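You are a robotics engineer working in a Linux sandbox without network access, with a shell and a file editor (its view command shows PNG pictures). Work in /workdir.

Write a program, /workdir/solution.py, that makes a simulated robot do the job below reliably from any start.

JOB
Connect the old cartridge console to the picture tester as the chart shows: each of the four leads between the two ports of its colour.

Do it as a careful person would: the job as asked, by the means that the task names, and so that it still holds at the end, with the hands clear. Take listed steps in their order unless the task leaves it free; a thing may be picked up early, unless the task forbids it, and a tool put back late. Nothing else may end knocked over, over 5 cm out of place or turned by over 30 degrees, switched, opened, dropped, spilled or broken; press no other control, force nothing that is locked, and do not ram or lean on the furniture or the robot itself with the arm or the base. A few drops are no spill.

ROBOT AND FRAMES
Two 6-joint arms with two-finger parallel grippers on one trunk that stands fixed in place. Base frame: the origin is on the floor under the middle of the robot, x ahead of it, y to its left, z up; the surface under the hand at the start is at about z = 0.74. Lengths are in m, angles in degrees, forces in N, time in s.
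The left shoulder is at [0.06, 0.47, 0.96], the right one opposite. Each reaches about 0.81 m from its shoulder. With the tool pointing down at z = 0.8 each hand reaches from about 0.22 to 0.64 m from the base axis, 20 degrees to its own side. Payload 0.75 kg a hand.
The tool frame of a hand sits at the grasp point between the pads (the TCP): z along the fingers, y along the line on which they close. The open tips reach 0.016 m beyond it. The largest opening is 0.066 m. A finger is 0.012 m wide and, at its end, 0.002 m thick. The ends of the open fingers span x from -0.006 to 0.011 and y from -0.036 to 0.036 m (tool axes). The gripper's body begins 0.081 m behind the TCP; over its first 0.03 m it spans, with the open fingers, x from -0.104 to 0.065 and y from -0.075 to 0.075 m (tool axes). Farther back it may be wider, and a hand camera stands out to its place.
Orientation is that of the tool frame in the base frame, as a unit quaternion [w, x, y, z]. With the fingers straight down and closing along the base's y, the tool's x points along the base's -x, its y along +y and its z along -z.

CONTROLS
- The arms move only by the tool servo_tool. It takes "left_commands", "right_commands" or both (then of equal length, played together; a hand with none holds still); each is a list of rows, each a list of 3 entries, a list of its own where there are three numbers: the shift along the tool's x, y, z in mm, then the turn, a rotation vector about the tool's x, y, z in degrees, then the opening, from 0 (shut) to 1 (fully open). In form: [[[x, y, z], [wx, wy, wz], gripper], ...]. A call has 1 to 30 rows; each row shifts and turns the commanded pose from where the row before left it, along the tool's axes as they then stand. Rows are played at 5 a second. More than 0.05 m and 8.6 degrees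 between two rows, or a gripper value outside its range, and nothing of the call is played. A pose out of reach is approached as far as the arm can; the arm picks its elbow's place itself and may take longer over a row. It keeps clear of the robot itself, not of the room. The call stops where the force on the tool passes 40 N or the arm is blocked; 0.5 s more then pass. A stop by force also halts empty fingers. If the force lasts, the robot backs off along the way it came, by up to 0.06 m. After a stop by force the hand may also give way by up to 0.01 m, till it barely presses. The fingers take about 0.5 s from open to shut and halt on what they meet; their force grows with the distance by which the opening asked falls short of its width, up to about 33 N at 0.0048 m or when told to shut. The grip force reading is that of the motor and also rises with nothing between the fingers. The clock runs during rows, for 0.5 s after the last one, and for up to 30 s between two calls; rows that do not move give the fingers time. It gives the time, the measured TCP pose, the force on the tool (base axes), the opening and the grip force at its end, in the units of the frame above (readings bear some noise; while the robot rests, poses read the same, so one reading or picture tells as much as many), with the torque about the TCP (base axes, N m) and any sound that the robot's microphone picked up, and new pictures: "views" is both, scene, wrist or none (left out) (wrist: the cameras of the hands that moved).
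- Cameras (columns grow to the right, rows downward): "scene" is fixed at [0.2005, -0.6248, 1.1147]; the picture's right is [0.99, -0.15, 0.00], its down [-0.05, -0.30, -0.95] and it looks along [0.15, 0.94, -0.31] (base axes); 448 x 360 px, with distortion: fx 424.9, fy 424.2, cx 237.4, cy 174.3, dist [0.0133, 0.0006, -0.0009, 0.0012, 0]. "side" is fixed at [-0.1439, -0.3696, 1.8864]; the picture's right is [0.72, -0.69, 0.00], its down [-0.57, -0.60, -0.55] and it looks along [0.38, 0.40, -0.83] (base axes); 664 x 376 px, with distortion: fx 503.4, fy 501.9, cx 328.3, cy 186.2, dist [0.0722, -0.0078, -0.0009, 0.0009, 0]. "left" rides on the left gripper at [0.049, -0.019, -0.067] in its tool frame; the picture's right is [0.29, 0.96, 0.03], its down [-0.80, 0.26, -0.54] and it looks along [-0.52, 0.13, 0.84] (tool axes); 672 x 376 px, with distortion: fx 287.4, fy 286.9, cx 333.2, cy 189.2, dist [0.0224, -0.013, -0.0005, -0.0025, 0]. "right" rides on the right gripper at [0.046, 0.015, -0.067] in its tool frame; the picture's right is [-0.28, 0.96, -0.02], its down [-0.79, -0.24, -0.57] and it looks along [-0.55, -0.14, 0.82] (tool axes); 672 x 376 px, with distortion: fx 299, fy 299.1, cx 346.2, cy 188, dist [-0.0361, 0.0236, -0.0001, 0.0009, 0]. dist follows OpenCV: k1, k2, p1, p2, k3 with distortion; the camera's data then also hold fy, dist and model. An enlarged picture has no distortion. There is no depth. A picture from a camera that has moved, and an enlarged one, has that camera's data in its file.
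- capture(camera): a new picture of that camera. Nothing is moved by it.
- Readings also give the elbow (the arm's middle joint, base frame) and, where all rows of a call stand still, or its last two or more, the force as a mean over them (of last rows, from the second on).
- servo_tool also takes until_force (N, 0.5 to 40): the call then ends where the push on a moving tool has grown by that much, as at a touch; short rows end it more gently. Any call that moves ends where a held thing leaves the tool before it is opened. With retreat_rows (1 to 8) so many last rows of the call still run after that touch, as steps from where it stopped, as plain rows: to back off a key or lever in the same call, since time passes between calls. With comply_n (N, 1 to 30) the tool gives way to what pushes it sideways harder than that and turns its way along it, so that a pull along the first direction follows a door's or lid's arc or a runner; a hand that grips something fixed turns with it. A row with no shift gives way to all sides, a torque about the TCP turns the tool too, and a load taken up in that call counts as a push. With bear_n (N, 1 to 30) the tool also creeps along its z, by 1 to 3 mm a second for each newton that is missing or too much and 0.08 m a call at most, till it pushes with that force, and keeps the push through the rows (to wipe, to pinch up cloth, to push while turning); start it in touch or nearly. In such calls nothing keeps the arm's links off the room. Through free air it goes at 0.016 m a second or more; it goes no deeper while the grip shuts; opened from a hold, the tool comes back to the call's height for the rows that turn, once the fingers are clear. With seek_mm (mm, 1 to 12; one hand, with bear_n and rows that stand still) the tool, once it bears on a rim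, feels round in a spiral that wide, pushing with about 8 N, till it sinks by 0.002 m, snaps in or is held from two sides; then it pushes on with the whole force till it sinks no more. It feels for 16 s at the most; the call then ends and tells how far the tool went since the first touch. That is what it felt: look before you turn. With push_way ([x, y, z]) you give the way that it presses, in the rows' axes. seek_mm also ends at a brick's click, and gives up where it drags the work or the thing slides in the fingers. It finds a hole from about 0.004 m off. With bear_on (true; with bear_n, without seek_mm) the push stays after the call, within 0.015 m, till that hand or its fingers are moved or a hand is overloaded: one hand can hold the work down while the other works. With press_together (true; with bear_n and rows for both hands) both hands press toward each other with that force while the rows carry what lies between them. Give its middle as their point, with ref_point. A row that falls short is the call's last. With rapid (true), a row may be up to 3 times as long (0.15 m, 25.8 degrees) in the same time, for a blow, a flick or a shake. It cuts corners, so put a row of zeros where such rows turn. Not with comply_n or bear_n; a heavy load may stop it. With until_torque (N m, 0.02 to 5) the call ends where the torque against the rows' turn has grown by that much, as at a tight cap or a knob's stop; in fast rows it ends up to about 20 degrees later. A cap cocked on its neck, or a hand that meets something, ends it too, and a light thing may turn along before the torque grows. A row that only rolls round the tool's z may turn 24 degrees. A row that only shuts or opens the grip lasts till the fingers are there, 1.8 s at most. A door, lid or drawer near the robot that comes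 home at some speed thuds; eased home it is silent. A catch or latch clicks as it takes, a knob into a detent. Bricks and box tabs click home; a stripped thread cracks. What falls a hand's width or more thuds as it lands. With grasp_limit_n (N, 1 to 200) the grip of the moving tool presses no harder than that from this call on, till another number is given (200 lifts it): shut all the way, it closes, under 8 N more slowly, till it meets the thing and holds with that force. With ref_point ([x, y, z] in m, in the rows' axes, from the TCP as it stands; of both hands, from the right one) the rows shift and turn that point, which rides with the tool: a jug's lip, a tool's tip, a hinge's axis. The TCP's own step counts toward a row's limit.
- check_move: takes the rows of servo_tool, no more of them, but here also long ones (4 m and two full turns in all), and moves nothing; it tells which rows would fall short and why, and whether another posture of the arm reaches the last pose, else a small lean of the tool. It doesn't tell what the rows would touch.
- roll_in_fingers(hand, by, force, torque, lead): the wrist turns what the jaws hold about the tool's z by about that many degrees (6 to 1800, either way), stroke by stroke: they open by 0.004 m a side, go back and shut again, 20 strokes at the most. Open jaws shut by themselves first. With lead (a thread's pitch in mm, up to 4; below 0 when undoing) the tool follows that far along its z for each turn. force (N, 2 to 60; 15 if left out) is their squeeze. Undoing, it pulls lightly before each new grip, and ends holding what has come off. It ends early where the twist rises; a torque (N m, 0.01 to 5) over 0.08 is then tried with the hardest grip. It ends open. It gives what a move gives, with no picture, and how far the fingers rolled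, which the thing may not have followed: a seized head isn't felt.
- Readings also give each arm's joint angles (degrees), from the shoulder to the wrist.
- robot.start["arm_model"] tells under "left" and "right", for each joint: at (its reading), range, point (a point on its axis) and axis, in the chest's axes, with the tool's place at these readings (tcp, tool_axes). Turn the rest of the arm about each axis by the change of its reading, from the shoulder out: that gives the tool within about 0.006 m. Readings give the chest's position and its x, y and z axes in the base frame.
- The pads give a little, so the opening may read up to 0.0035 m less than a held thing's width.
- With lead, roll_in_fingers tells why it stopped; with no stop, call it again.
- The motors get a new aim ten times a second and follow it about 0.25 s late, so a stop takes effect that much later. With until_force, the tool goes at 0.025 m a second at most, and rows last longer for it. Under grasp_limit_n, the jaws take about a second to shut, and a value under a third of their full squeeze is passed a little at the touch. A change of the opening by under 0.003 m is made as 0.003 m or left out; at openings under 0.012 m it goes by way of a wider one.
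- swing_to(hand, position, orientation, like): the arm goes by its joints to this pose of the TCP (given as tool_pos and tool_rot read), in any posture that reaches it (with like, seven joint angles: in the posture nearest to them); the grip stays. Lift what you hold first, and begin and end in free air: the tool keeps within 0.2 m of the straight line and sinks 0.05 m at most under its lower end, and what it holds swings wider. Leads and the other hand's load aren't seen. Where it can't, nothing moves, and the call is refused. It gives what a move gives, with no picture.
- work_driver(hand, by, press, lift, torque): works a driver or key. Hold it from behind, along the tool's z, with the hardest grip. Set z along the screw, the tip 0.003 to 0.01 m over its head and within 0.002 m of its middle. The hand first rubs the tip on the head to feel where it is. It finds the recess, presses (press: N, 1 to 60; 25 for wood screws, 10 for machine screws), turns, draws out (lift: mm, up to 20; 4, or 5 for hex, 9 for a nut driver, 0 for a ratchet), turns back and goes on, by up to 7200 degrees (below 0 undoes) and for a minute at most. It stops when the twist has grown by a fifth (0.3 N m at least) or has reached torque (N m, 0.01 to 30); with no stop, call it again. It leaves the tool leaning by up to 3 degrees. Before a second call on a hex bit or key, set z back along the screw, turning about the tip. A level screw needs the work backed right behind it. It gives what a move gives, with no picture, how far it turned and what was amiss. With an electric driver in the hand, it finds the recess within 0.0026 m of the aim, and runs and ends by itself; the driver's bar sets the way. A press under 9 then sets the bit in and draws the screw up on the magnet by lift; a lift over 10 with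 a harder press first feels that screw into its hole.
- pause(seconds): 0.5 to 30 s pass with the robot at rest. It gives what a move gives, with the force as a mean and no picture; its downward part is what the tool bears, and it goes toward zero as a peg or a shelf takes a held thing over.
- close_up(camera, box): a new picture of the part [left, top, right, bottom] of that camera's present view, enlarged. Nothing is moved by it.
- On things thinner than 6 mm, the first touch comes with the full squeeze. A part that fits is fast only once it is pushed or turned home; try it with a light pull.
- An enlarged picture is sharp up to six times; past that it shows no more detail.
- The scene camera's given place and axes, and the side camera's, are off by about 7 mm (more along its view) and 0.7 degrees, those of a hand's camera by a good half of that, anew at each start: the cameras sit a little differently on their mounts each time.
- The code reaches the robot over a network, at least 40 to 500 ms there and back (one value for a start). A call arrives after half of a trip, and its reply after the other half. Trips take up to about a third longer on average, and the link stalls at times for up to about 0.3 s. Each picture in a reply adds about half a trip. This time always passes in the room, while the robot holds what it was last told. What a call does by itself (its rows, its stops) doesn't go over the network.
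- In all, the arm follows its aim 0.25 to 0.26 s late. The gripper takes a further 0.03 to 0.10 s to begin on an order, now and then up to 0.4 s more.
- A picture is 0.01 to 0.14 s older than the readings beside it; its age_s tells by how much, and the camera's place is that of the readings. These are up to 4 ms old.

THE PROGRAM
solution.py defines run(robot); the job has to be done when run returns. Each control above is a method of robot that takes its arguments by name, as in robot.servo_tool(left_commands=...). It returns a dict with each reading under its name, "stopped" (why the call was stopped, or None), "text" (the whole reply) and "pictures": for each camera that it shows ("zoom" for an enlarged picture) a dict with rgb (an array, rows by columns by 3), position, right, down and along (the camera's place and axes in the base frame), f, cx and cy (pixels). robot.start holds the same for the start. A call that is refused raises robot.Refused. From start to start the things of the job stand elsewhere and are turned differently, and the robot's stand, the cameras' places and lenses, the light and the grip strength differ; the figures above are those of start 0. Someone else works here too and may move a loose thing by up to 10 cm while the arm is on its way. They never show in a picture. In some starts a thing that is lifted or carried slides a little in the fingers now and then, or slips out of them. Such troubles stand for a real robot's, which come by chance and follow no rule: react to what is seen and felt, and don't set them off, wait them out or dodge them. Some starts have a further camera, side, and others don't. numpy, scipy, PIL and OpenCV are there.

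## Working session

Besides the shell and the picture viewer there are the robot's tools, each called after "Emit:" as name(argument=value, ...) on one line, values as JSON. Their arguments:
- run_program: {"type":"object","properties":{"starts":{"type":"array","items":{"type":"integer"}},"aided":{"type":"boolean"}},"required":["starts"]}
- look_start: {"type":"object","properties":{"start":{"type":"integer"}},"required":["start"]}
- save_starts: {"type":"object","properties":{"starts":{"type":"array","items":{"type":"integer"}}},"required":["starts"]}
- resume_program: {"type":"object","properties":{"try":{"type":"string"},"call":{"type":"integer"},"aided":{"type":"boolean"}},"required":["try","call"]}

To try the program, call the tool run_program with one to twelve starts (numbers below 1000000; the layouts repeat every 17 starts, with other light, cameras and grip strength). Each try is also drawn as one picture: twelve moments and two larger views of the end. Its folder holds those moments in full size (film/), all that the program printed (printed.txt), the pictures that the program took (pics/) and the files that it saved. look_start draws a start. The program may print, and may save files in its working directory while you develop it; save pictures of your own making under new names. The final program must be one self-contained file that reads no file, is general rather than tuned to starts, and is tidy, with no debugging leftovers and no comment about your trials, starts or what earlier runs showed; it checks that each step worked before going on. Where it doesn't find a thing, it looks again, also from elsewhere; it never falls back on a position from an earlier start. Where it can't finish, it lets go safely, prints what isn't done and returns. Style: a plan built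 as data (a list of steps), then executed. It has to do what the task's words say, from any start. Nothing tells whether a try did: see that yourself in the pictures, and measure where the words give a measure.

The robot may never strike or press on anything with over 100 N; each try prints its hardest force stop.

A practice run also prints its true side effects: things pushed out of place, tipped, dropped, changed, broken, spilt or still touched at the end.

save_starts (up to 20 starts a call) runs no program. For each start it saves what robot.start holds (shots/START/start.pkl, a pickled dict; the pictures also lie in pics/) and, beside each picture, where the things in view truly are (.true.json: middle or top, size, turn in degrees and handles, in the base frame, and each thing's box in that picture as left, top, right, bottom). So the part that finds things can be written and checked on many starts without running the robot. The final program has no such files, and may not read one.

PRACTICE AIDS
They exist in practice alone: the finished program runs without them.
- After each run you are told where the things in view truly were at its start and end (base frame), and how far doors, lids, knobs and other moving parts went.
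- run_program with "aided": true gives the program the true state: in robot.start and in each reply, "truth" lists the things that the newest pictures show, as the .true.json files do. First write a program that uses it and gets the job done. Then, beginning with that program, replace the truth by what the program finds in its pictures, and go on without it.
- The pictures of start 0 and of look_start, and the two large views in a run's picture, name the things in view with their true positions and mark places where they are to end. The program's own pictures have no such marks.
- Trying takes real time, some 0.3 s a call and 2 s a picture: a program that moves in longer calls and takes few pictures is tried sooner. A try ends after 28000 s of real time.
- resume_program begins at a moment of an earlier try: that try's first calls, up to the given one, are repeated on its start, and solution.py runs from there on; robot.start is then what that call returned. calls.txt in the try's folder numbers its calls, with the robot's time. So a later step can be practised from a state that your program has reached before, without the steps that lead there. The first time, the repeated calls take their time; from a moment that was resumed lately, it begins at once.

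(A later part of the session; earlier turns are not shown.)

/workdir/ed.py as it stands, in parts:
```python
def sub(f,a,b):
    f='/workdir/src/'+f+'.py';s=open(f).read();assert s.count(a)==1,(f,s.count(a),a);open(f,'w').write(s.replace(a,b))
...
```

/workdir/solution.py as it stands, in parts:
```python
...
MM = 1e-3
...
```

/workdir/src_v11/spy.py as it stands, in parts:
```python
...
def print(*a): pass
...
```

```bash
cd /workdir && sed -n 520,930p solution.py
```

```text
def top_view(picture, grid):
    """The colours at the points of a level millimetre grid, and those of the ground round them."""
    rgb = sample(picture.rgb, np.clip(picture.project(grid), 0, picture.size - 1))
    return rgb, cv2.medianBlur(rgb.astype(np.uint8), 45)


def likeness(colour, rgb, ground):
    """From 0 to 1, how much pixels look like this colour on this ground."""
    red, green, blue = np.moveaxis(np.log((rgb + 8) / (ground + 8.0)), -1, 0)
    value = {"red": (red - green) / 0.7, "yellow": (green - blue) / 0.6, "white": blue / 0.3, "black": -red / 0.5}
    return np.clip(2 * value[colour] - 0.7, 0, 1)


def other_leads(colour, rgb, ground):
    return np.max([likeness(other, rgb, ground) for other in CHANNEL if other != colour], 0) > 0.6


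def find_plug(picture, colour, expected, reach, swerve=180, least=1.15):
    """A plug that lies on the table within reach of the expected pose, and turned from it by swerve at most."""
    grid = level_grid(expected.p, reach + 0.04, MM)
    rgb, ground = top_view(picture, grid)
    like = np.where(picture.sees(grid), likeness(colour, rgb, ground), 0.3).astype(np.float32)
    border = cv2.morphologyEx(np.log(ground + np.float32(8)), cv2.MORPH_GRADIENT, np.ones((15, 15))).max(2)
    headings = [turn(Z, expected.heading() + degrees) for degrees in range(-swerve, swerve + 1, 10)]
    scores = []
    for R in headings:
        ahead, aside, _ = np.moveaxis(level_grid(np.zeros(3), 0.045, MM) @ R / MM, -1, 0)
        parts = [(0.85, -30, 0, 0, 5), (0.15, -45, -32, 0, 1.5),
                 (-0.5, -30, 0, 8, 11), (-0.3, 1, 18, 0, 6), (-0.3, -45, -36, 4, 8)]
        kernel = 0
        for weight, back, front, inner, outer in parts:
            inside = (ahead > back) & (ahead < front) & (np.abs(aside) >= inner) & (np.abs(aside) < outer)
            kernel = kernel + weight * inside / inside.sum()
        scores.append(cv2.filter2D(like, -1, kernel))
    best = (np.max(scores, 0) - np.clip(border - 0.15, 0, 0.12)) * picture.sees(grid)
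    outline, fits = plug_outline(colour, 38 * MM), []
    for place in peaks(best - 0.5, 4):
        guess = Pose(grid[place], headings[np.argmax([score[place] for score in scores])])
        start = search(picture, outline, guess, 8 * MM, (0.88, 0.94, 1, 1.06, 1.12), (-5, 0, 5))
        fit = refine(picture, outline, start, guess, np.array([0.02, 0.02, 0.008, 0.03, 0.03, 0.3]))
        fits.append((fit.count / 100 + best[place], fit.pose))
    score, plug = max(fits, key=lambda fit: fit[0], default=(0, None))
    if score < least:
        return None
    # Its shaded sides make a lying plug look thinner, and so farther away, than it is.
    return plug.moved(0.04 * (picture.camera.p - plug.p))


def leads_beside(picture, colour, plug):
    """Tells for the right and the left side of a lying plug whether another lead lies close by."""
    grid = level_grid(plug.at(MM * np.array([-18, 0, -4])), 0.045, MM)
    leads = other_leads(colour, *top_view(picture, grid)) & picture.sees(grid)
    ahead, aside, _ = plug.local(grid[leads]).T / MM
    return [int(np.sum((np.abs(ahead + 18) < 11) & (np.abs(aside - middle) < 5)) > 15) for middle in (-11.5, 11.5)]


def bare_places(picture, colour, centre):
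    """Poses near centre where a plug would lie on the table clear of the other leads."""
    grid = level_grid(centre, 0.2, MM)
    rgb, ground = top_view(picture, grid)
    tint = np.diff(np.log(ground + 8.0), axis=2)
    in_view = picture.sees(grid) & (grid[..., 0] > PLATE_EDGE + 0.03)
    nearest = np.argsort(np.linalg.norm(grid[in_view] - centre, axis=1))[:6000]
    off_table = np.abs(tint - np.median(tint[in_view][nearest], 0)).sum(2) > 0.15
    taken = np.float32(other_leads(colour, rgb, ground) | off_table | ~in_view)
    for degrees in range(-120, 121, 20):
        R = turn(Z, degrees)
        ahead, aside, _ = np.moveaxis(level_grid(np.zeros(3), 0.045, MM) @ R / MM, -1, 0)
        footprint = (np.abs(ahead + 15) < 26) * np.interp(np.abs(aside), (14, 30), (1, 0))
        clutter = cv2.filter2D(taken, -1, footprint / footprint.sum())
        for place, share in zip(grid[40:-40:8, 40:-40:8].reshape(-1, 3), clutter[40:-40:8, 40:-40:8].ravel()):
            if share < 0.2:
                yield Pose(place, R), share

# ---------------------------------------------------------------- moving a hand

def raised(pose):
    """The pose, lifted if need be till the gripper clears the devices and the robot's plate."""
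    return pose.moved(Z * max(0, TRAVEL_HEIGHT - pose.at(HAND_POINTS)[:, 2].min()))


class Hand:
    """One arm with its gripper and camera. aim is the commanded pose, pose the measured one."""

    STIFFNESS = np.array([64, 240, 250, 62, 110, 8])                # N m / rad
    PLAY = np.radians([0.15, 0.55, 0.35, 0.2, 0.2, 0.2])            # lag of a joint from friction
    SAG = np.radians([0, 1, 0.4, 0, 0, 0])                          # and from the arm's weight

    def __init__(self, robot, side):
        self.robot, self.side = robot, side
        self.outward = 1 if side == "left" else -1
        self.chain = Chain(robot.start["arm_model"][side], np.array(robot.start["chest position"]))
        self.mount = np.zeros(3)
        self.opening = 1.0
        self.sounds = ""
        self.lag = np.zeros(6)
        self.read(robot.start)
        self.aim = self.pose
        self.view = Picture(robot.start["pictures"][side], self.mount)
        self.view.camera = self.pose.inverse() @ self.view.camera

    def read(self, reply):
        w, *xyz = reply[self.side + "_tool_rot"]
        self.pose = Pose(reply[self.side + "_tool_pos"], Rotation.from_quat([*xyz, w]).as_matrix())
        self.q = np.radians(reply[self.side + "_joint angles"])[Chain.JOINTS]
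        self.force = np.array(reply[self.side + "_contact_force"])
        self.width = reply[self.side + "_gripper_width"]
        self.sounds += str(reply.get("heard") or "")

    def bend(self):
        return np.copysign(1, self.q[4])

    def joints(self, pose):
        return self.chain.joints(pose, self.bend())

    def turned(self, pose, step):
        """The pose after the joints have turned by a little."""
        q = self.joints(pose)
        end = np.clip(q + step, *np.radians(self.chain.limits + (0.5, -0.5)).T)
        return pose.moved(*np.split(self.chain.pose(q).way_to(self.chain.pose(end)), 2))

    def relaxed(self):
        """The aim with which the hand stays where it is and presses on nothing."""
        return self.turned(self.pose, -self.SAG)

    def play(self, poses):
        """Pass through the poses, one row each."""
        for first in range(0, len(poses), 30):
            rows, aim, lag = [], self.aim, self.lag
            for pose in poses[first:first + 30]:
                step = aim.inverse() @ pose
                shift, spin = np.round(step.p / MM, 1), np.round(np.degrees(rotation_vector(step.R)), 2)
                rows.append([shift.tolist(), spin.tolist(), self.opening])
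                before, aim = aim, aim @ Pose(shift * MM, rotation(np.radians(spin)))
                lag = np.clip(lag + self.joints(aim) - self.joints(before), -self.PLAY, self.PLAY)
            reply = self.robot.servo_tool(**{self.side + "_commands": rows})
            self.aim, self.lag = aim, lag
            self.read(reply)
            if reply["stopped"]:
                self.aim = self.pose
                raise Setback(reply["stopped"])
            gap = max(map(float, re.findall(r"short by ([\d.]+) m", reply["text"])), default=0)
            if gap > 0.003:
                self.aim = self.relaxed()
            if gap > 0.012:
                raise Setback(f"the {self.side} arm cannot get there")

    def glide(self, goal, pace=0.025, rest=0):
        way = self.aim.way_to(goal)
        count = int(max(np.linalg.norm(way[:3]) / pace, np.linalg.norm(way[3:]) / 0.12)) + 1
        self.play([self.aim.moved(*np.split(way * (i + 1) / count, 2)) for i in range(count)] + [goal] * rest)

    def reaches(self, goal, *then, bends=(1, -1)):
        return self.chain.leeway([raised(goal), goal, *then], bends) > 6

    def swing_to(self, q):
        """Go to these joint angles, or above where they lead."""
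        pose = raised(self.chain.pose(q))
        *xyz, w = Rotation.from_matrix(pose.R).as_quat().tolist()
        reply = self.robot.swing_to(hand=self.side, position=pose.p.tolist(), orientation=[w, *xyz],
                                    like=np.insert(np.degrees(q), 2, 0).tolist())
        self.lag = np.clip(q - self.q, -self.PLAY, self.PLAY)
        self.read(reply)
        self.aim = self.pose if reply["stopped"] else pose
        if reply["stopped"]:
            raise Setback(reply["stopped"])

    def travel(self, goal, *then):
        """Go up, across and down, in a posture from which the poses that follow can be reached."""
        # Bending the wrist the other way would swing a held plug wide and drag its lead.
        usual, enough = (1, 6) if self.opening else (self.bend(), 0)
        way = [raised(goal), goal, *then]
        bend = max((usual, -usual), key=lambda bend: min(enough, self.chain.leeway(way, [bend])))
        if raised(self.aim).p[2] > self.aim.p[2] + 0.005:
            self.glide(raised(self.aim))
        end = self.chain.joints(way[0], bend)
        for q in np.linspace(self.q, end, int(np.abs(end - self.q)[:5].max() / 0.6) + 2)[1:-1]:
            with suppress(self.robot.Refused):
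                self.swing_to(q)
        self.swing_to(end)
        if self.aim.p[2] > goal.p[2] + 0.002:
            self.glide(goal)

    def nudge(self, point, way):
        """Shift and turn a point of the tool by a little, taking up the joints' play."""
        weights = np.repeat([1 / (0.15 * MM), 1 / np.radians(0.7)], 3)
        J = self.chain.jacobian(self.joints(self.aim), point) * weights[:, None]
        step = np.linalg.solve(J.T @ J + np.diag(0.02 / self.PLAY ** 2), J.T @ (way * weights))
        step += (np.sign(step) * self.PLAY - self.lag) * np.minimum(1, np.abs(step) / np.radians(0.1))
        self.glide(self.turned(self.aim, step))

    def give(self, point, force):
        """How far the soft joints let a point of the tool yield to a force."""
        J = self.chain.jacobian(self.q, point)[:3]
        return J / self.STIFFNESS @ J.T @ force

    def rock(self, point, shift, spin, swing):
        """Shift and turn a point of the tool by a little, then swing to and fro about it (tool axes, degrees)."""
        # A swing of the whole arm keeps the point still only if each joint leads by its play.
        lead = float(swing[:2].any())
        middle = (self.turned(self.aim, -self.lag * lead) @ Pose(point)).moved(shift, spin)
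        parts = [0, *(0.6, 1, 0.6, 0, -0.6, -1, -0.6, 0) * 3]
        poses = [middle @ Pose(R=turn(swing, part)) @ Pose(-point) for part in parts]
        steps = np.diff(np.unwrap([self.joints(pose) for pose in poses], axis=0), axis=0)
        leads = lead * self.PLAY * np.tanh(steps / np.radians(0.05))
        self.play([poses[0], *map(self.turned, poses[1:], leads), poses[-1]])

    def settle(self, goal, part=Pose(), within=2 * MM, tries=5):
        """Bring a part of the tool to the goal by the readings; within may differ along the goal's axes."""
        for _ in range(tries):
            way = (self.pose @ part).way_to(goal)
            if np.linalg.norm(way[:3] @ goal.R / within) < 1 and np.linalg.norm(way[3:]) < np.radians(1.5):
                return
            self.nudge(part.p, way)

    def touch_down(self, goal, up=Z, above=0.014, sight=None):
        """Sink to the goal, and on along the line of sight, till the fingers meet something. Gives the goal as felt."""
        def at_height(height):
            way = up if sight is None or height > goal.p[2] else sight
            return goal.moved(way / way[2] * (height - goal.p[2]))

        self.settle(goal.moved(up * above))
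        forces, heights = [self.force[2]], [np.inf, np.inf, self.pose.p[2]]
        while heights[-1] > goal.p[2] - 0.028 and len(forces) < 25:
            self.nudge(np.zeros(3), self.pose.way_to(at_height(heights[-1] - 3 * MM)))
            forces.append(self.force[2])
            heights.append(self.pose.p[2])
            slowed, stalled = heights[-2] - heights[-1] < 1.2 * MM, heights[-4] - heights[-1] < 0.3 * MM
            if stalled or forces[-1] > min(*forces, 5) + (7 if slowed else 12):
                return at_height(heights[-1])
        raise Setback("the fingers do not meet anything")

    def holds_plug(self):
        return self.opening == 0 and PLUG_WIDTH[0] < self.width < PLUG_WIDTH[1]

    def grip(self, opening):
        self.opening = opening
        try:
            self.play([self.aim])
        except Setback:
            # Fingers that catch on the table stop the call, and the hand then gives way.
            self.play([self.aim])

    def shoot(self, points=None):
        """A picture, enlarged to show just these points."""
        low, high = np.zeros(2), self.view.size
        if points is not None:
            pixels = self.view.project(self.pose.local(points))
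            low = np.clip(pixels.min(0), 0, self.view.size - 64)
            high = np.clip(pixels.max(0), low + 64, self.view.size)
        reply = self.robot.close_up(camera=self.side, box=[int(value) for value in (*low, *high)])
        return Picture(reply["pictures"]["zoom"], self.mount)

    def look(self, points=None):
        picture = self.shoot(points)
        for finger in finger_hulls(self.width):
            picture.hide(self.pose.at(finger))
        return picture

    def calibrate(self):
        """Tell from the fingertips how the camera sits on its bracket."""
        picture = self.shoot()
        fingers = find_fingers(picture, self.pose, self.width)
        if fingers:
            self.mount = (self.pose.p - fingers.p) @ picture.camera.R
            self.view.camera.p = self.view.camera.at(self.mount)

    def watch(self, point, distance, heading, tilt):
        """Go where the camera has the point between the fingertips, leaning as nearly so as it can."""
        spot = self.view.camera.p + unit(15 * MM * (X + Z) - self.view.camera.p) * distance
        for less, swerve in product((0, 10, 20, 30), (0, 25, -25, 50, -50)):
            pose = raised(Pose(point, facing(heading + swerve, tilt - less)) @ Pose(-spot))
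            if self.reaches(pose):
                return self.travel(pose)
        raise Setback("no place to look from")

    def park(self):
        place = Pose([0.34, 0.52 * self.outward, 0.98], facing(90 * self.outward, 0))
        if np.linalg.norm(self.aim.way_to(place)) > 0.01:
            self.travel(place)


# ---------------------------------------------------------------- the job

def way_down(goal):
    """The poses by which a hand comes down on a lying plug and keeps it in view."""
    stages = (0.05, 0.015), (0.02, 0.01), (0, -0.01)
    return [(goal @ Pose((0.3 * X - Z) * back)).moved(Z * up) for back, up in stages]


class Station:
    """One device, the hand that serves it, and what is known of its four plugs."""

    def __init__(self, robot, device):
        self.device = device
        self.hand = Hand(robot, HAND_FOR[device])
        self.other = None
        self.panel = None
        self.lying = {}          # colour: where the plug was last seen on the table
        self.plugged = set()     # the colours whose plugs stick in their ports
        self.seated = set()      # those of them that are home
        self.misses = {colour: [] for colour in CHANNEL}      # the grips that have failed on a plug as it lies
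        self.grips = {}          # colour: the grip in which the plug was last taken from the table
        self.carried = None      # the colour of the plug last taken
        self.held = None         # the held plug in the tool frame
        self.bite = 0            # how far above its axis the fingertips are seen on a freshly taken plug

    def port(self, colour):
        return self.panel @ Pose(Y * PORTS[self.device][colour] * MM)

    def lying_height(self):
        return self.panel.p[2] - PORT_HEIGHT + RADIUS

    # ------------------------------------------------------------ looking

    def see_panel(self, guess, reach):
        picture = self.hand.look()
        if self.held:
            picture.hide((self.hand.pose @ self.held).at(plug_hull(0.04)))
        panel = find_panel(picture, self.device, self.plugged, guess, reach)
        self.panel = panel or self.panel
        return panel

    def seek_panel(self):
        hand = self.hand
        middle = self.panel or Pose((0.44, 0.16 * hand.outward, SURFACE + PORT_HEIGHT))
        for ahead, aside in ((0, 0), (0.03, 0.12), (0.03, -0.12), (0.1, 0), (-0.06, 0)):
            guess = middle.moved((ahead, aside * hand.outward, 0))
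            hand.watch(guess.p, 0.28, guess.heading(), 60)
            if not hand.mount.any() and not self.held:
                hand.calibrate()
            if hand.mount.any() and self.see_panel(guess, 0.17):
                hand.watch(self.panel.at(X * -0.025), 0.18, self.panel.heading(), 50)
                if self.see_panel(self.panel, 0.04):
                    return
        raise Setback(f"the {self.device} is not to be seen")

    def look_at_table(self):
        """A picture in which the devices and the plugs in them are disregarded."""
        picture = self.hand.look()
        for station in (self, self.other):
            picture.hide(station.panel.level().at(list(product((0.012, 0.25), (-0.095, 0.095), (-0.03, 0.045)))))
            for colour in station.plugged:
                picture.hide(station.port(colour).at(list(product((-0.04, 0), (-0.012, 0.012), (0,)))))
        return picture

    def survey(self, colours):
        """Look for plugs from above, from more places if need be. Gives the last picture."""
        hand, missing = self.hand, set(colours)
        places = [(*self.lying[colour].p[:2], 0.27) for colour in colours if colour in self.lying]
        places += [(max(self.panel.p[0] + ahead, PLATE_EDGE + 0.06), self.panel.p[1] + aside * hand.outward, 0.32)
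                   for ahead, aside in SURVEY]
        for *place, distance in places:
            centre = np.r_[place, self.lying_height()]
            hand.watch(centre, distance, 90 * hand.outward, 25)
            picture = self.look_at_table()
            for colour in sorted(missing):
                plug = find_plug(picture, colour, Pose(centre), 0.16)
                if plug:
                    self.lying[colour] = plug.level()
                    missing.remove(colour)
            if not missing:
                return picture
        raise Setback(f"no {' or '.join(sorted(missing))} plug is to be seen")

    def see_lying(self, colour, reach):
        """Measure a plug on the table from close by, peering round the fingers if need be.
        Gives its pose and the picture."""
        hand = self.hand
        spots = [hand.aim.moved((Z + side * hand.aim.R[:, 1]) * reach / 2) for side in (1, -1)]
        room = min(self.clearance(hand.aim), 0.012)
        for spot in [None] + [spot for spot in spots if self.clearance(spot) > room]:
            if spot:
                hand.glide(spot)
            picture = hand.look()
            for rise in (0, reach / 2, -reach / 2):
                plug = find_plug(picture, colour, self.lying[colour].moved(Z * rise), reach, swerve=40, least=1.05)
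                if plug:
                    self.lying[colour] = plug.level()
                    return self.lying[colour], picture
        raise Setback("the plug is not where it was")

    def see_held(self, colour):
        """Measure how the plug sits in the fingers."""
        hand = self.hand
        guess = hand.pose @ self.held
        picture = hand.look(guess.at(list(product((-0.016, 0.014), (-0.016, 0.016), (0,)))))
        plug = find_held(picture, colour, guess)
        if plug:
            self.held = hand.pose.inverse() @ plug
        return plug

    def see_port(self, colour):
        """Measure the panel again from close by."""
        hand = self.hand
        picture = hand.look(self.port(colour).at(list(product((-0.015, 0.01), (-0.075, 0.075), (0,)))))
        picture.hide((hand.pose @ self.held).at(plug_hull(0.04)))
        panel = find_port(picture, self.device, self.plugged, colour, self.panel)
        self.panel = panel or self.panel
        return panel

    # ------------------------------------------------------------ taking a plug

    def room(self, points):
        """The distance of points from the device and the plugs in it."""
        plugs = [PLUG_BOX + Y * PORTS[self.device][colour] * MM for colour in self.plugged]
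        return distance(self.panel.level().local(points), np.vstack([BOXES[self.device], *plugs]))

    def clearance(self, pose):
        points = pose.at(HAND_POINTS)
        body = points[HAND_POINTS[:, 2] < -0.04]
```

```bash
cd /workdir && sed -n 930,1351p solution.py
```

```text
        body = points[HAND_POINTS[:, 2] < -0.04]
        return min(distance(body, ROBOT_PLATE) + 0.004, self.room(points), self.other.room(points))

    def working_grip(self, plug, margin):
        """A grip on a lying plug in which it can go straight to its port, if there is room for one."""
        for room, roll in product((max(margin, 0.018), margin), (0, 8, -8, 14, -14)):
            grip = grip_pose(TILT, roll)
            if self.clearance(plug @ grip) > room and self.hand.reaches(*way_down(plug @ grip), bends=[1]):
                return grip
        return None

    def any_grip(self, plug, misses):
        """The grip with the most room round it, and unlike those that have failed."""
        options = []
        for tilt, roll, flip in product((0, 15, -15, 30, -30), np.linspace(-36, 36, 11), (0, 180)):
            grip = grip_pose(tilt, roll, flip)
            room = min(self.clearance(plug @ grip), 0.02) / MM
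            failures = sum(np.linalg.norm(grip.way_to(miss)[3:]) < 0.2 for miss in misses)
            weakness = np.interp(abs(roll), (0, 30, 36), (0, 9, 18)) + 0.1 * abs(tilt)
            options.append((room - weakness - flip / 60 - 6 * failures, grip))
        for _, grip in sorted(options, key=lambda option: -option[0]):
            if self.clearance(plug @ grip) > -0.015 and self.hand.reaches(*way_down(plug @ grip)):
                return grip
        raise Setback("there is no room to grip the plug")

    def straddle(self, colour, grip, picture):
        """Set the fingers on the table on both sides of a plug, with no other lead between them."""
        hand, plug = self.hand, self.lying[colour]
        goal = plug @ grip
        up = np.cross(plug.R[:, 0], goal.R[:, 1])
        up, slant = up * np.sign(up[2]), abs(goal.R[2, 1])
        hand.grip(PLUG_OPENING)
        goal = hand.touch_down(goal, up, sight=goal.at(FINGERTIP) - picture.camera.p)
        right, left = leads_beside(picture, colour, plug)
        if right or left or slant > 0.16:
            # Close in above any lead alongside, push the plug away from it, and sink again along the plug's sides.
            rise = (7.5 - 12 * slant) * MM
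            hand.settle(goal.moved(up * rise), within=1.2 * MM)
            aside = goal.moved(plug.R[:, 1] * (right - left) * 4 * MM)
            for wider in (0, 0.05, 0.1):
                hand.grip(SNUG_OPENING + wider)
                if hand.touch_down(aside, up, rise).p[2] < goal.p[2] + 2.8 * MM:
                    break
                hand.glide(hand.relaxed())
        # Ease off the table, the less so the more the lower finger of a slanting hand will rise as it shuts.
        ease = max(0, np.interp(hand.force[2], (10, 22), (0.4, 0.7)) - 1.2 * slant)
        hand.glide(hand.aim.moved(hand.give(FINGERTIP, hand.force * ease)))

    def take(self, colour, grip):
        """Lift a plug off the table."""
        hand, plug = self.hand, self.lying[colour]
        self.misses[colour].append(grip)
        if plug.p[0] < PLATE_EDGE + 0.07 or self.room(plug.at([X * -0.02])) < 0.035:
            hand.grip(PLUG_OPENING)
        hand.travel(*way_down(plug @ grip))
        plug, _ = self.see_lying(colour, 0.04)
        hand.settle(way_down(plug @ grip)[1], within=4 * MM)
        plug, picture = self.see_lying(colour, 0.015)
        self.straddle(colour, grip, picture)
        hand.grip(0)
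        if not hand.holds_plug():
            raise Setback("the fingers did not close on the plug alone")
        self.carried, self.held, self.grips[colour] = colour, grip.inverse(), grip
        if plug.p[0] < PLATE_EDGE + 0.025:
            # Here the robot's plate is in the way of a rising hand.
            self.lying[colour] = plug.moved(X * 0.03)
            hand.glide(hand.relaxed().moved(X * 0.03), 8 * MM)
        hand.glide(hand.pose.moved(Z * 0.05 - plug.R[:, 0] * 0.01))
        self.misses[colour].clear()

    def better_place(self, colour, grip, picture, margin):
        """A bare part of the table where a plug can be laid in this grip and taken up in a working grip."""
        hand, other, plug = self.hand, self.other, self.lying[colour]
        far_end = other.port(colour) if colour in other.plugged else other.lying.get(colour, other.panel)
        slack = max(0.55, np.linalg.norm(plug.p - far_end.p) - 0.01)

        def cost(option):
            place, clutter = option
            way = plug.way_to(place)
            drag = max(0, np.linalg.norm(place.p - far_end.p) - slack)
            return 2 * clutter + np.linalg.norm(way[:3]) + 0.15 * abs(way[5]) + 2 * drag

        for place, _ in sorted(bare_places(picture, colour, plug.p), key=cost):
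            # The stiff lead takes the plug part of the way back.
            sprung = place.moved(*np.split(np.clip(place.way_to(plug) / 2, -SPRING, SPRING), 2))
            if (self.clearance(place @ grip) > 0.015
                    and all(self.working_grip(pose, margin) for pose in (place, sprung))
                    and hand.reaches(*way_down(place @ grip), bends=[hand.bend()])):
                return place
        raise Setback("there is no bare place for the plug")

    def put_down(self, colour):
        goal = self.lying[colour] @ self.grips[colour]
        self.hand.travel(*way_down(goal)[1:])
        self.hand.touch_down(goal)
        self.let_go()

    def let_go(self):
        hand = self.hand
        hand.glide(hand.relaxed())
        hand.grip(max(hand.opening, PLUG_OPENING))
        self.held = None
        hand.glide(hand.relaxed() @ Pose(Z * -0.02))
        hand.glide(raised(hand.aim))
        hand.grip(1.0)

    def withdraw(self):
        if self.hand.opening < 1:
            self.let_go()
        self.hand.park()

    def fetch(self, colour):
        """Get the plug into a working grip, moving it to a better place first if need be."""
        for needed, wanted in ((0.018, 0.022), (0.012, 0.03), (0.006, 0.04)):
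            picture = self.survey([colour])
            grip = self.working_grip(self.lying[colour], needed)
            if grip and len(self.misses[colour]) < 2:
                return self.take(colour, grip)
            grip = self.any_grip(self.lying[colour], self.misses[colour])
            self.take(colour, grip)
            self.lying[colour] = self.better_place(colour, grip, picture, wanted)
            self.put_down(colour)
        raise Setback("the plug does not stay where it can be gripped")

    # ------------------------------------------------------------ plugging it in

    def way_in(self, colour, roll):
        """The poses by which the hand brings a plug to its port."""
        port, grip = self.port(colour).level() @ Pose(R=turn(X, roll)), Pose(X * -BARREL[colour]) @ grip_pose(TILT)
        return [port @ Pose(np.multiply(place, MM)) @ grip for place in (FAR, NEAR, (18, 0, 0))]

    def best_roll(self, colour):
        """The roll about the plug that suits the arm and leaves it room to twist."""
        def margin(roll):
            way = self.way_in(colour, roll)
            twist = [self.way_in(colour, roll + more)[-1] for more in (-TWIST, 0, TWIST)]
            leeways = [self.hand.chain.leeway(poses, [1]) for poses in ([raised(way[0]), *way], twist)]
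            return np.minimum(leeways, (20, 8)).sum() - abs(roll) / 4
        return max((0, 15, -15, 25, -25, 35, -35), key=margin)

    def tip(self, colour):
        return self.held @ Pose(X * BARREL[colour])

    def offset(self, colour):
        """The plug's tip as seen from the mouth of its port."""
        return self.port(colour).local((self.hand.pose @ self.tip(colour)).p)

    def line_up(self, colour, offset, roll):
        """The pose of the plug's tip at an offset in mm from its port."""
        return self.port(colour) @ Pose(np.multiply(offset, MM), turn(X, roll))

    def present(self, colour, roll):
        """Bring the hand above a port, and see that the device is as expected."""
        self.hand.travel(*self.way_in(colour, roll))
        if not self.see_panel(self.panel, 0.12):
            self.seek_panel()
            self.hand.travel(*self.way_in(colour, roll))
            self.see_panel(self.panel, 0.03)

    def check_hold(self):
        if abs(np.degrees(np.arcsin(self.held.R[2, 0])) - TILT) > 18:
            raise Setback("the plug has turned in the fingers")

    def approach(self, colour, place, roll):
        """Bring the tip to a place on its way to the port, and look at the port from there or from higher up."""
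        self.check_hold()
        for rise in (0, 20):
            goal = self.line_up(colour, turn(X, roll) @ (place + Z * rise), roll)
            self.hand.settle(goal, self.tip(colour), MM * np.array([2, 4, 4]))
            if self.see_port(colour) or self.see_panel(self.panel, 0.03):
                return
        raise Setback("the port is not where it was")

    def steer(self, colour, spot, roll):
        """Move the tip forward till it presses lightly, and over the panel toward a spot, in mm from the port."""
        hand, tip = self.hand, self.tip(colour)
        for _ in range(8):
            depth, *across = self.offset(colour) / MM
            push, near = -hand.force @ self.panel.R[:, 0], np.linalg.norm(across - spot) < 0.8
            if depth > 2.5 or near and push > 6 and depth > -1.5:
                break
            ahead = max(np.clip(((8 if near else 4) - push) / 3, -1, 1.5), -1.5 - depth)
            hand.nudge(tip.p, (hand.pose @ tip).way_to(self.line_up(colour, (depth + ahead, *spot), roll)))

    def enter(self, colour, spot, roll):
        """Get the tip into the port, or onto the spot where its mouth is taken to be."""
        self.hand.settle(self.line_up(colour, (-4, *spot), roll), self.tip(colour), MM * np.array([3, 1.2, 1.2]))
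        self.see_port(colour)
        for least in (-0.3, -0.7, -1.1, -1.5):
            self.steer(colour, spot, roll)
            self.see_held(colour)
            if not self.see_port(colour):
                raise Setback("the port is out of sight")
            depth, *across = self.offset(colour) / MM
            if depth > 0.9 or depth > least and np.linalg.norm(across - spot) < 1:
                return True
            self.check_hold()
        return False

    def has_crept(self):
        """Tells whether the fingers are about to slide off the plug."""
        ahead, _, above = self.held.local(FINGERTIP)
        return ahead > -8 * MM or above > max(self.bite, 0) + 3 * MM

    def regrip(self, colour, roll):
        """Take a fresh hold of a plug that sticks in its port."""
        hand = self.hand
        hand.glide(hand.relaxed())
        hand.grip(PLUG_OPENING)
        self.see_port(colour)
        picture = hand.look(self.port(colour).at(list(product((-0.035, 0.01), (-0.03, 0.03), (0,)))))
        plug = find_stuck(picture, colour, self.port(colour)) or self.port(colour) @ Pose(X * -3 * MM)
        plug = plug @ Pose(R=turn(X, roll))
        fingers = Pose(plug.at(X * -17 * MM + Z * (self.bite - 3.5 * MM)), self.panel.R @ grip_pose(TILT, roll).R)
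        hand.settle(fingers, Pose(FINGERTIP), 1.2 * MM)
        hand.grip(0)
        self.held = Pose(FINGERTIP) @ fingers.inverse() @ plug
        if not (hand.holds_plug() and self.see_held(colour)):
            raise Setback("the plug has slipped out of the fingers")
        self.see_port(colour)

    def swing(self, colour):
        """How to rock the plug: gently with the wrist at the mouth, then about its own axis if the arm can."""
        hand, depth = self.hand, self.offset(colour)[0]
        twist = self.held.R[:, 0] * TWIST
        way = [hand.aim @ Pose(R=turn(twist, part)) for part in (-1, -0.5, 0, 0.5, 1)]
        if depth > 3 * MM and hand.chain.leeway(way, [hand.bend()]) > 4:
            return twist
        return Z * ROLL * (1 if depth > 2 * MM else 0.6)

    def stroke(self, colour, more, sense):
        """Push so many newtons harder, unless the plug has to be straightened first, and rock it."""
        hand = self.hand
        axis, pads = self.panel.R[:, 0], hand.pose.R[:, 1]
        pivot = self.tip(colour).at(X * -self.offset(colour)[0] / 2)
        push = hand.give(pivot, axis * more)
        push /= max(1, np.linalg.norm(push) / (8 * MM))
        # The plug pivots about the line of the pads, so a shift of the hand straightens it that way.
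        askew = np.cross((hand.pose @ self.held).R[:, 0], axis)
        cocked = askew @ pads
        shift = np.cross(axis, pads) * cocked * 14 * MM
        with suppress(Setback):
            if abs(cocked) > np.radians(9):
                hand.nudge(pivot, np.r_[shift, 0, 0, 0])
                shift = push = np.zeros(3)
            hand.rock(pivot, shift + push, (askew - pads * cocked) / 2, self.swing(colour) * sense)

    def push_home(self, colour, spot, roll):
        """Work the plug in, as a plain push would shove the device. Tells whether it is home."""
        hand, before = self.hand, self.port(colour)
        wanted, pushes, depths = PUSH, [], [self.offset(colour)[0] / MM]
        for count in range(STROKES):
            pushes.append(-hand.force @ self.panel.R[:, 0])
            slid, before = before.local(self.port(colour).p)[0] > 1.2 * MM, self.port(colour)
            wanted = np.mean(pushes[-2:]) - 1 if slid else wanted + 0.4
            self.stroke(colour, np.clip((wanted - np.mean(pushes[-2:])) / 2, 0, 2 if count else 4), (-1) ** count)
            if hand.sounds.rfind("snap") > hand.sounds.rfind("pop"):
                return True
            self.see_held(colour)
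            self.see_port(colour)
            if hand.holds_plug():
                depths.append(self.offset(colour)[0] / MM)
            if depths[-1] > 3.5 and (not hand.holds_plug() or self.has_crept()):
                self.regrip(colour, roll)
                pushes = []
            elif not hand.holds_plug():
                raise Setback("the plug has slipped out of the fingers")
            if min(depths[-4:]) > BARREL[colour] / MM - 0.7 and count > 3:
                return True
            depth, *across = self.offset(colour) / MM
            if depth < 2 and count > 5 or np.linalg.norm(across - spot) > np.clip(1 + depth, 1.7, 4):
                break
        return False

    def sticks(self, colour):
        depth, *across = self.offset(colour) / MM
        return depth > 3 and np.linalg.norm(across) < 4

    def back_off(self, colour):
        if np.linalg.norm(self.offset(colour)) < 0.02:
            self.hand.glide(self.hand.relaxed().moved(self.panel.R[:, 0] * -0.012), 4 * MM)

    def plug_in(self, colour, roll):
        self.present(colour, roll)
        seen = self.see_held(colour)
        self.bite = self.held.local(FINGERTIP)[2]
        self.approach(colour, MIDWAY, roll)
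        for spot in np.array(MOUTH_SPOTS):
            self.approach(colour, NEAR, roll)
            if not (self.see_held(colour) or seen) or not self.hand.holds_plug():
                raise Setback("the plug does not sit right in the fingers")
            if self.enter(colour, spot, roll) and self.push_home(colour, spot, roll):
                return
            if self.sticks(colour):
                break
            self.back_off(colour)
        raise Setback("the plug does not snap in")

    def press_in(self, colour, roll):
        """Seat a plug that was left part of the way in."""
        self.hand.grip(PLUG_OPENING)
        self.present(colour, roll)
        self.carried, self.held = colour, grip_pose(TILT).inverse()
        self.approach(colour, MIDWAY, roll)
        self.approach(colour, NEAR, roll)
        self.plugged.remove(colour)
        self.regrip(colour, roll)
        if not self.push_home(colour, np.zeros(2), roll):
            raise Setback("the plug does not snap in")

    def connect(self, colour):
        if colour in self.seated:
            return
        self.other.hand.park()
        self.hand.sounds, roll = "", self.best_roll(colour)
        if colour in self.plugged:
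            self.press_in(colour, roll)
        else:
            self.fetch(colour)
            self.plug_in(colour, roll)
        self.plugged.add(colour)
        self.seated.add(colour)
        self.let_go()

    # ------------------------------------------------------------ the other steps of the plan

    def explore(self):
        self.other.hand.park()
        self.seek_panel()

    def make_room(self):
        """Slide the device back a little if a hand with a plug would not fit between it and the robot."""
        hand, finger = self.hand, Pose(R=facing(0, TILT)) @ Pose(MM * np.array([-6, 0, -16]))
        rear = min(self.way_in(colour, 0)[1].at(HAND_POINTS)[:, 0].min() for colour in CHANNEL)
        place = self.panel.at(X * min(PLATE_EDGE + 0.014 - rear, SHOVE))
        for _ in range(2):
            short = min(self.panel.local(place)[0], SHOVE)
            if short < 0.006:
                return
            self.other.hand.park()
            hand.travel(self.panel.level() @ Pose((-0.035, 0, 0.055)) @ finger)
            self.see_panel(self.panel, 0.03)
            hand.grip(0)
            start, goal = (self.panel.level() @ Pose((ahead, 0, -0.008)) @ finger for ahead in (-0.012, short))
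            hand.settle(start)
            with suppress(Setback):
                hand.glide(hand.aim.moved(goal.p - start.p), 3 * MM)
                hand.settle(goal, within=3 * MM, tries=2)
            hand.settle(start, within=5 * MM)
            self.let_go()
            self.seek_panel()

    def count_plugs(self):
        self.other.hand.park()
        self.survey(set(CHANNEL) - self.plugged)

    def inspect(self):
        """See which of the ports that were worked on have their plugs in."""
        self.explore()
        picture = self.hand.look()
        for colour in self.plugged | {self.carried} - {None}:
            verdict = looks_plugged(picture, colour, self.port(colour))
            if verdict is not None:
                self.plugged = self.plugged | {colour} if verdict else self.plugged - {colour}
        self.seated &= self.plugged

    def recover(self):
        """Put a held plug back unless it sticks in its port, get the hand clear and look at the device."""
        steps = [(self.withdraw,), (self.inspect,)]
        if self.held and self.hand.holds_plug() and not self.sticks(self.carried):
            steps[:0] = [(self.back_off, self.carried), (self.put_down, self.carried)]
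        for action, *arguments in steps:
            with suppress(Setback, self.hand.robot.Refused):
                action(*arguments)
# ---------------------------------------------------------------- the plan

Step = namedtuple("Step", "action station colour", defaults=[None])


def execute(robot, plan):
    for action, station, colour in plan:
        for _ in range(TRIES):
            try:
                action(station, colour) if colour else action(station)
                break
            except (Setback, robot.Refused) as trouble:
                print(f"{action.__name__} {station.device} {colour or ''}: {trouble}")
                station.recover()


def urgency(step):
    """Orders the plugs. First come those that a tug on their lead could draw into a corner; then, for each
    device, those right before its panel, as other leads will cover that place."""
    station, plug = step.station, step.station.lying.get(step.colour)
    if not plug:
        return (np.inf,)
    room = min(station.room(plug.at([X * 0, X * -0.05, X * -0.1])), plug.p[0] - PLATE_EDGE, 0.03)
    return room, station.device, np.linalg.norm(plug.p - station.panel.at(X * -0.02))


def connections(stations):
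    return [Step(Station.connect, station, colour) for station in stations for colour in CHANNEL
            if colour not in station.seated]


def wiring_plan(stations):
    plan = sorted(connections(stations), key=urgency)
    return plan and plan + [Step(Station.inspect, station) for station in stations]


def run(robot):
    stations = tester, console = [Station(robot, device) for device in HAND_FOR]
    tester.other, console.other = console, tester
    execute(robot, [Step(Station.explore, station) for station in stations])
    if tester.panel and console.panel:
        execute(robot, [Step(action, station) for station in stations
                        for action in (Station.make_room, Station.count_plugs)])
        for _ in range(ROUNDS):
            execute(robot, wiring_plan(stations))
    execute(robot, [Step(Station.withdraw, station) for station in stations])
    for step in connections(stations):
        print(f"Not done: the {step.colour} lead is not connected to the {step.station.device}.")
```

```bash
cd /workdir && cat fin.sh && tail -c 200 src/c_find.py | cat -A | tail -3; head -3 src/d_hand.py; tail -c 100 src/e_job.py | cat -A | tail -3; head -3 src/f_run.py; tail -c 100 src/b_vision.py | cat -A | tail -3; head -3 src/c_find.py
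```

```text
#!/bin/bash
cd /workdir; cat src/a_head.py src/b_vision.py src/c_find.py src/d_hand.py src/e_job.py src/f_run.py | grep -v '#DEV$' > solution.py; python3 -m py_compile solution.py
            if share < 0.2:$
                yield Pose(place, R), share$
$
# ---------------------------------------------------------------- moving a hand

def raised(pose):
ps:$
            with suppress(Setback, self.hand.robot.Refused):$
                action(*arguments)$
# ---------------------------------------------------------------- the plan

Step = namedtuple("Step", "action station colour", defaults=[None])
found, normals=normals)  #DEV$
    return Fit(pose, good.sum() / max(visible.sum(), 1), good.sum())$
$

# ---------------------------------------------------------------- finding things
```

```bash
cd /workdir && echo "" >> src/c_find.py && printf "\n\n" >> src/e_job.py && PYTHONPATH=/workdir python -c "
from ed import *
sub('d_hand','heights[-4] - heights[-1] < 0.3 * MM','abs(heights[-4] - heights[-1]) < 0.3 * MM')
" && ./fin.sh && grep -n -B3 "^# -----" solution.py | grep -c "^[0-9]*-$"; awk 'length>120' solution.py | wc -l; cp src/*.py src_v11/ && cp solution.py solution_v11.py
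python -c "
for n in [900009,900007,900010,900003,900012,900000,900001,900002,900004,900005,900006,900008,900011,900013,900014,900015,900016]: print(n,n%17)"
```

```text
12
0
900009 12
900007 10
900010 13
900003 6
900012 15
900000 3
900001 4
900002 5
900004 7
900005 8
900006 9
900008 11
900011 14
900013 16
900014 0
900015 1
900016 2
```

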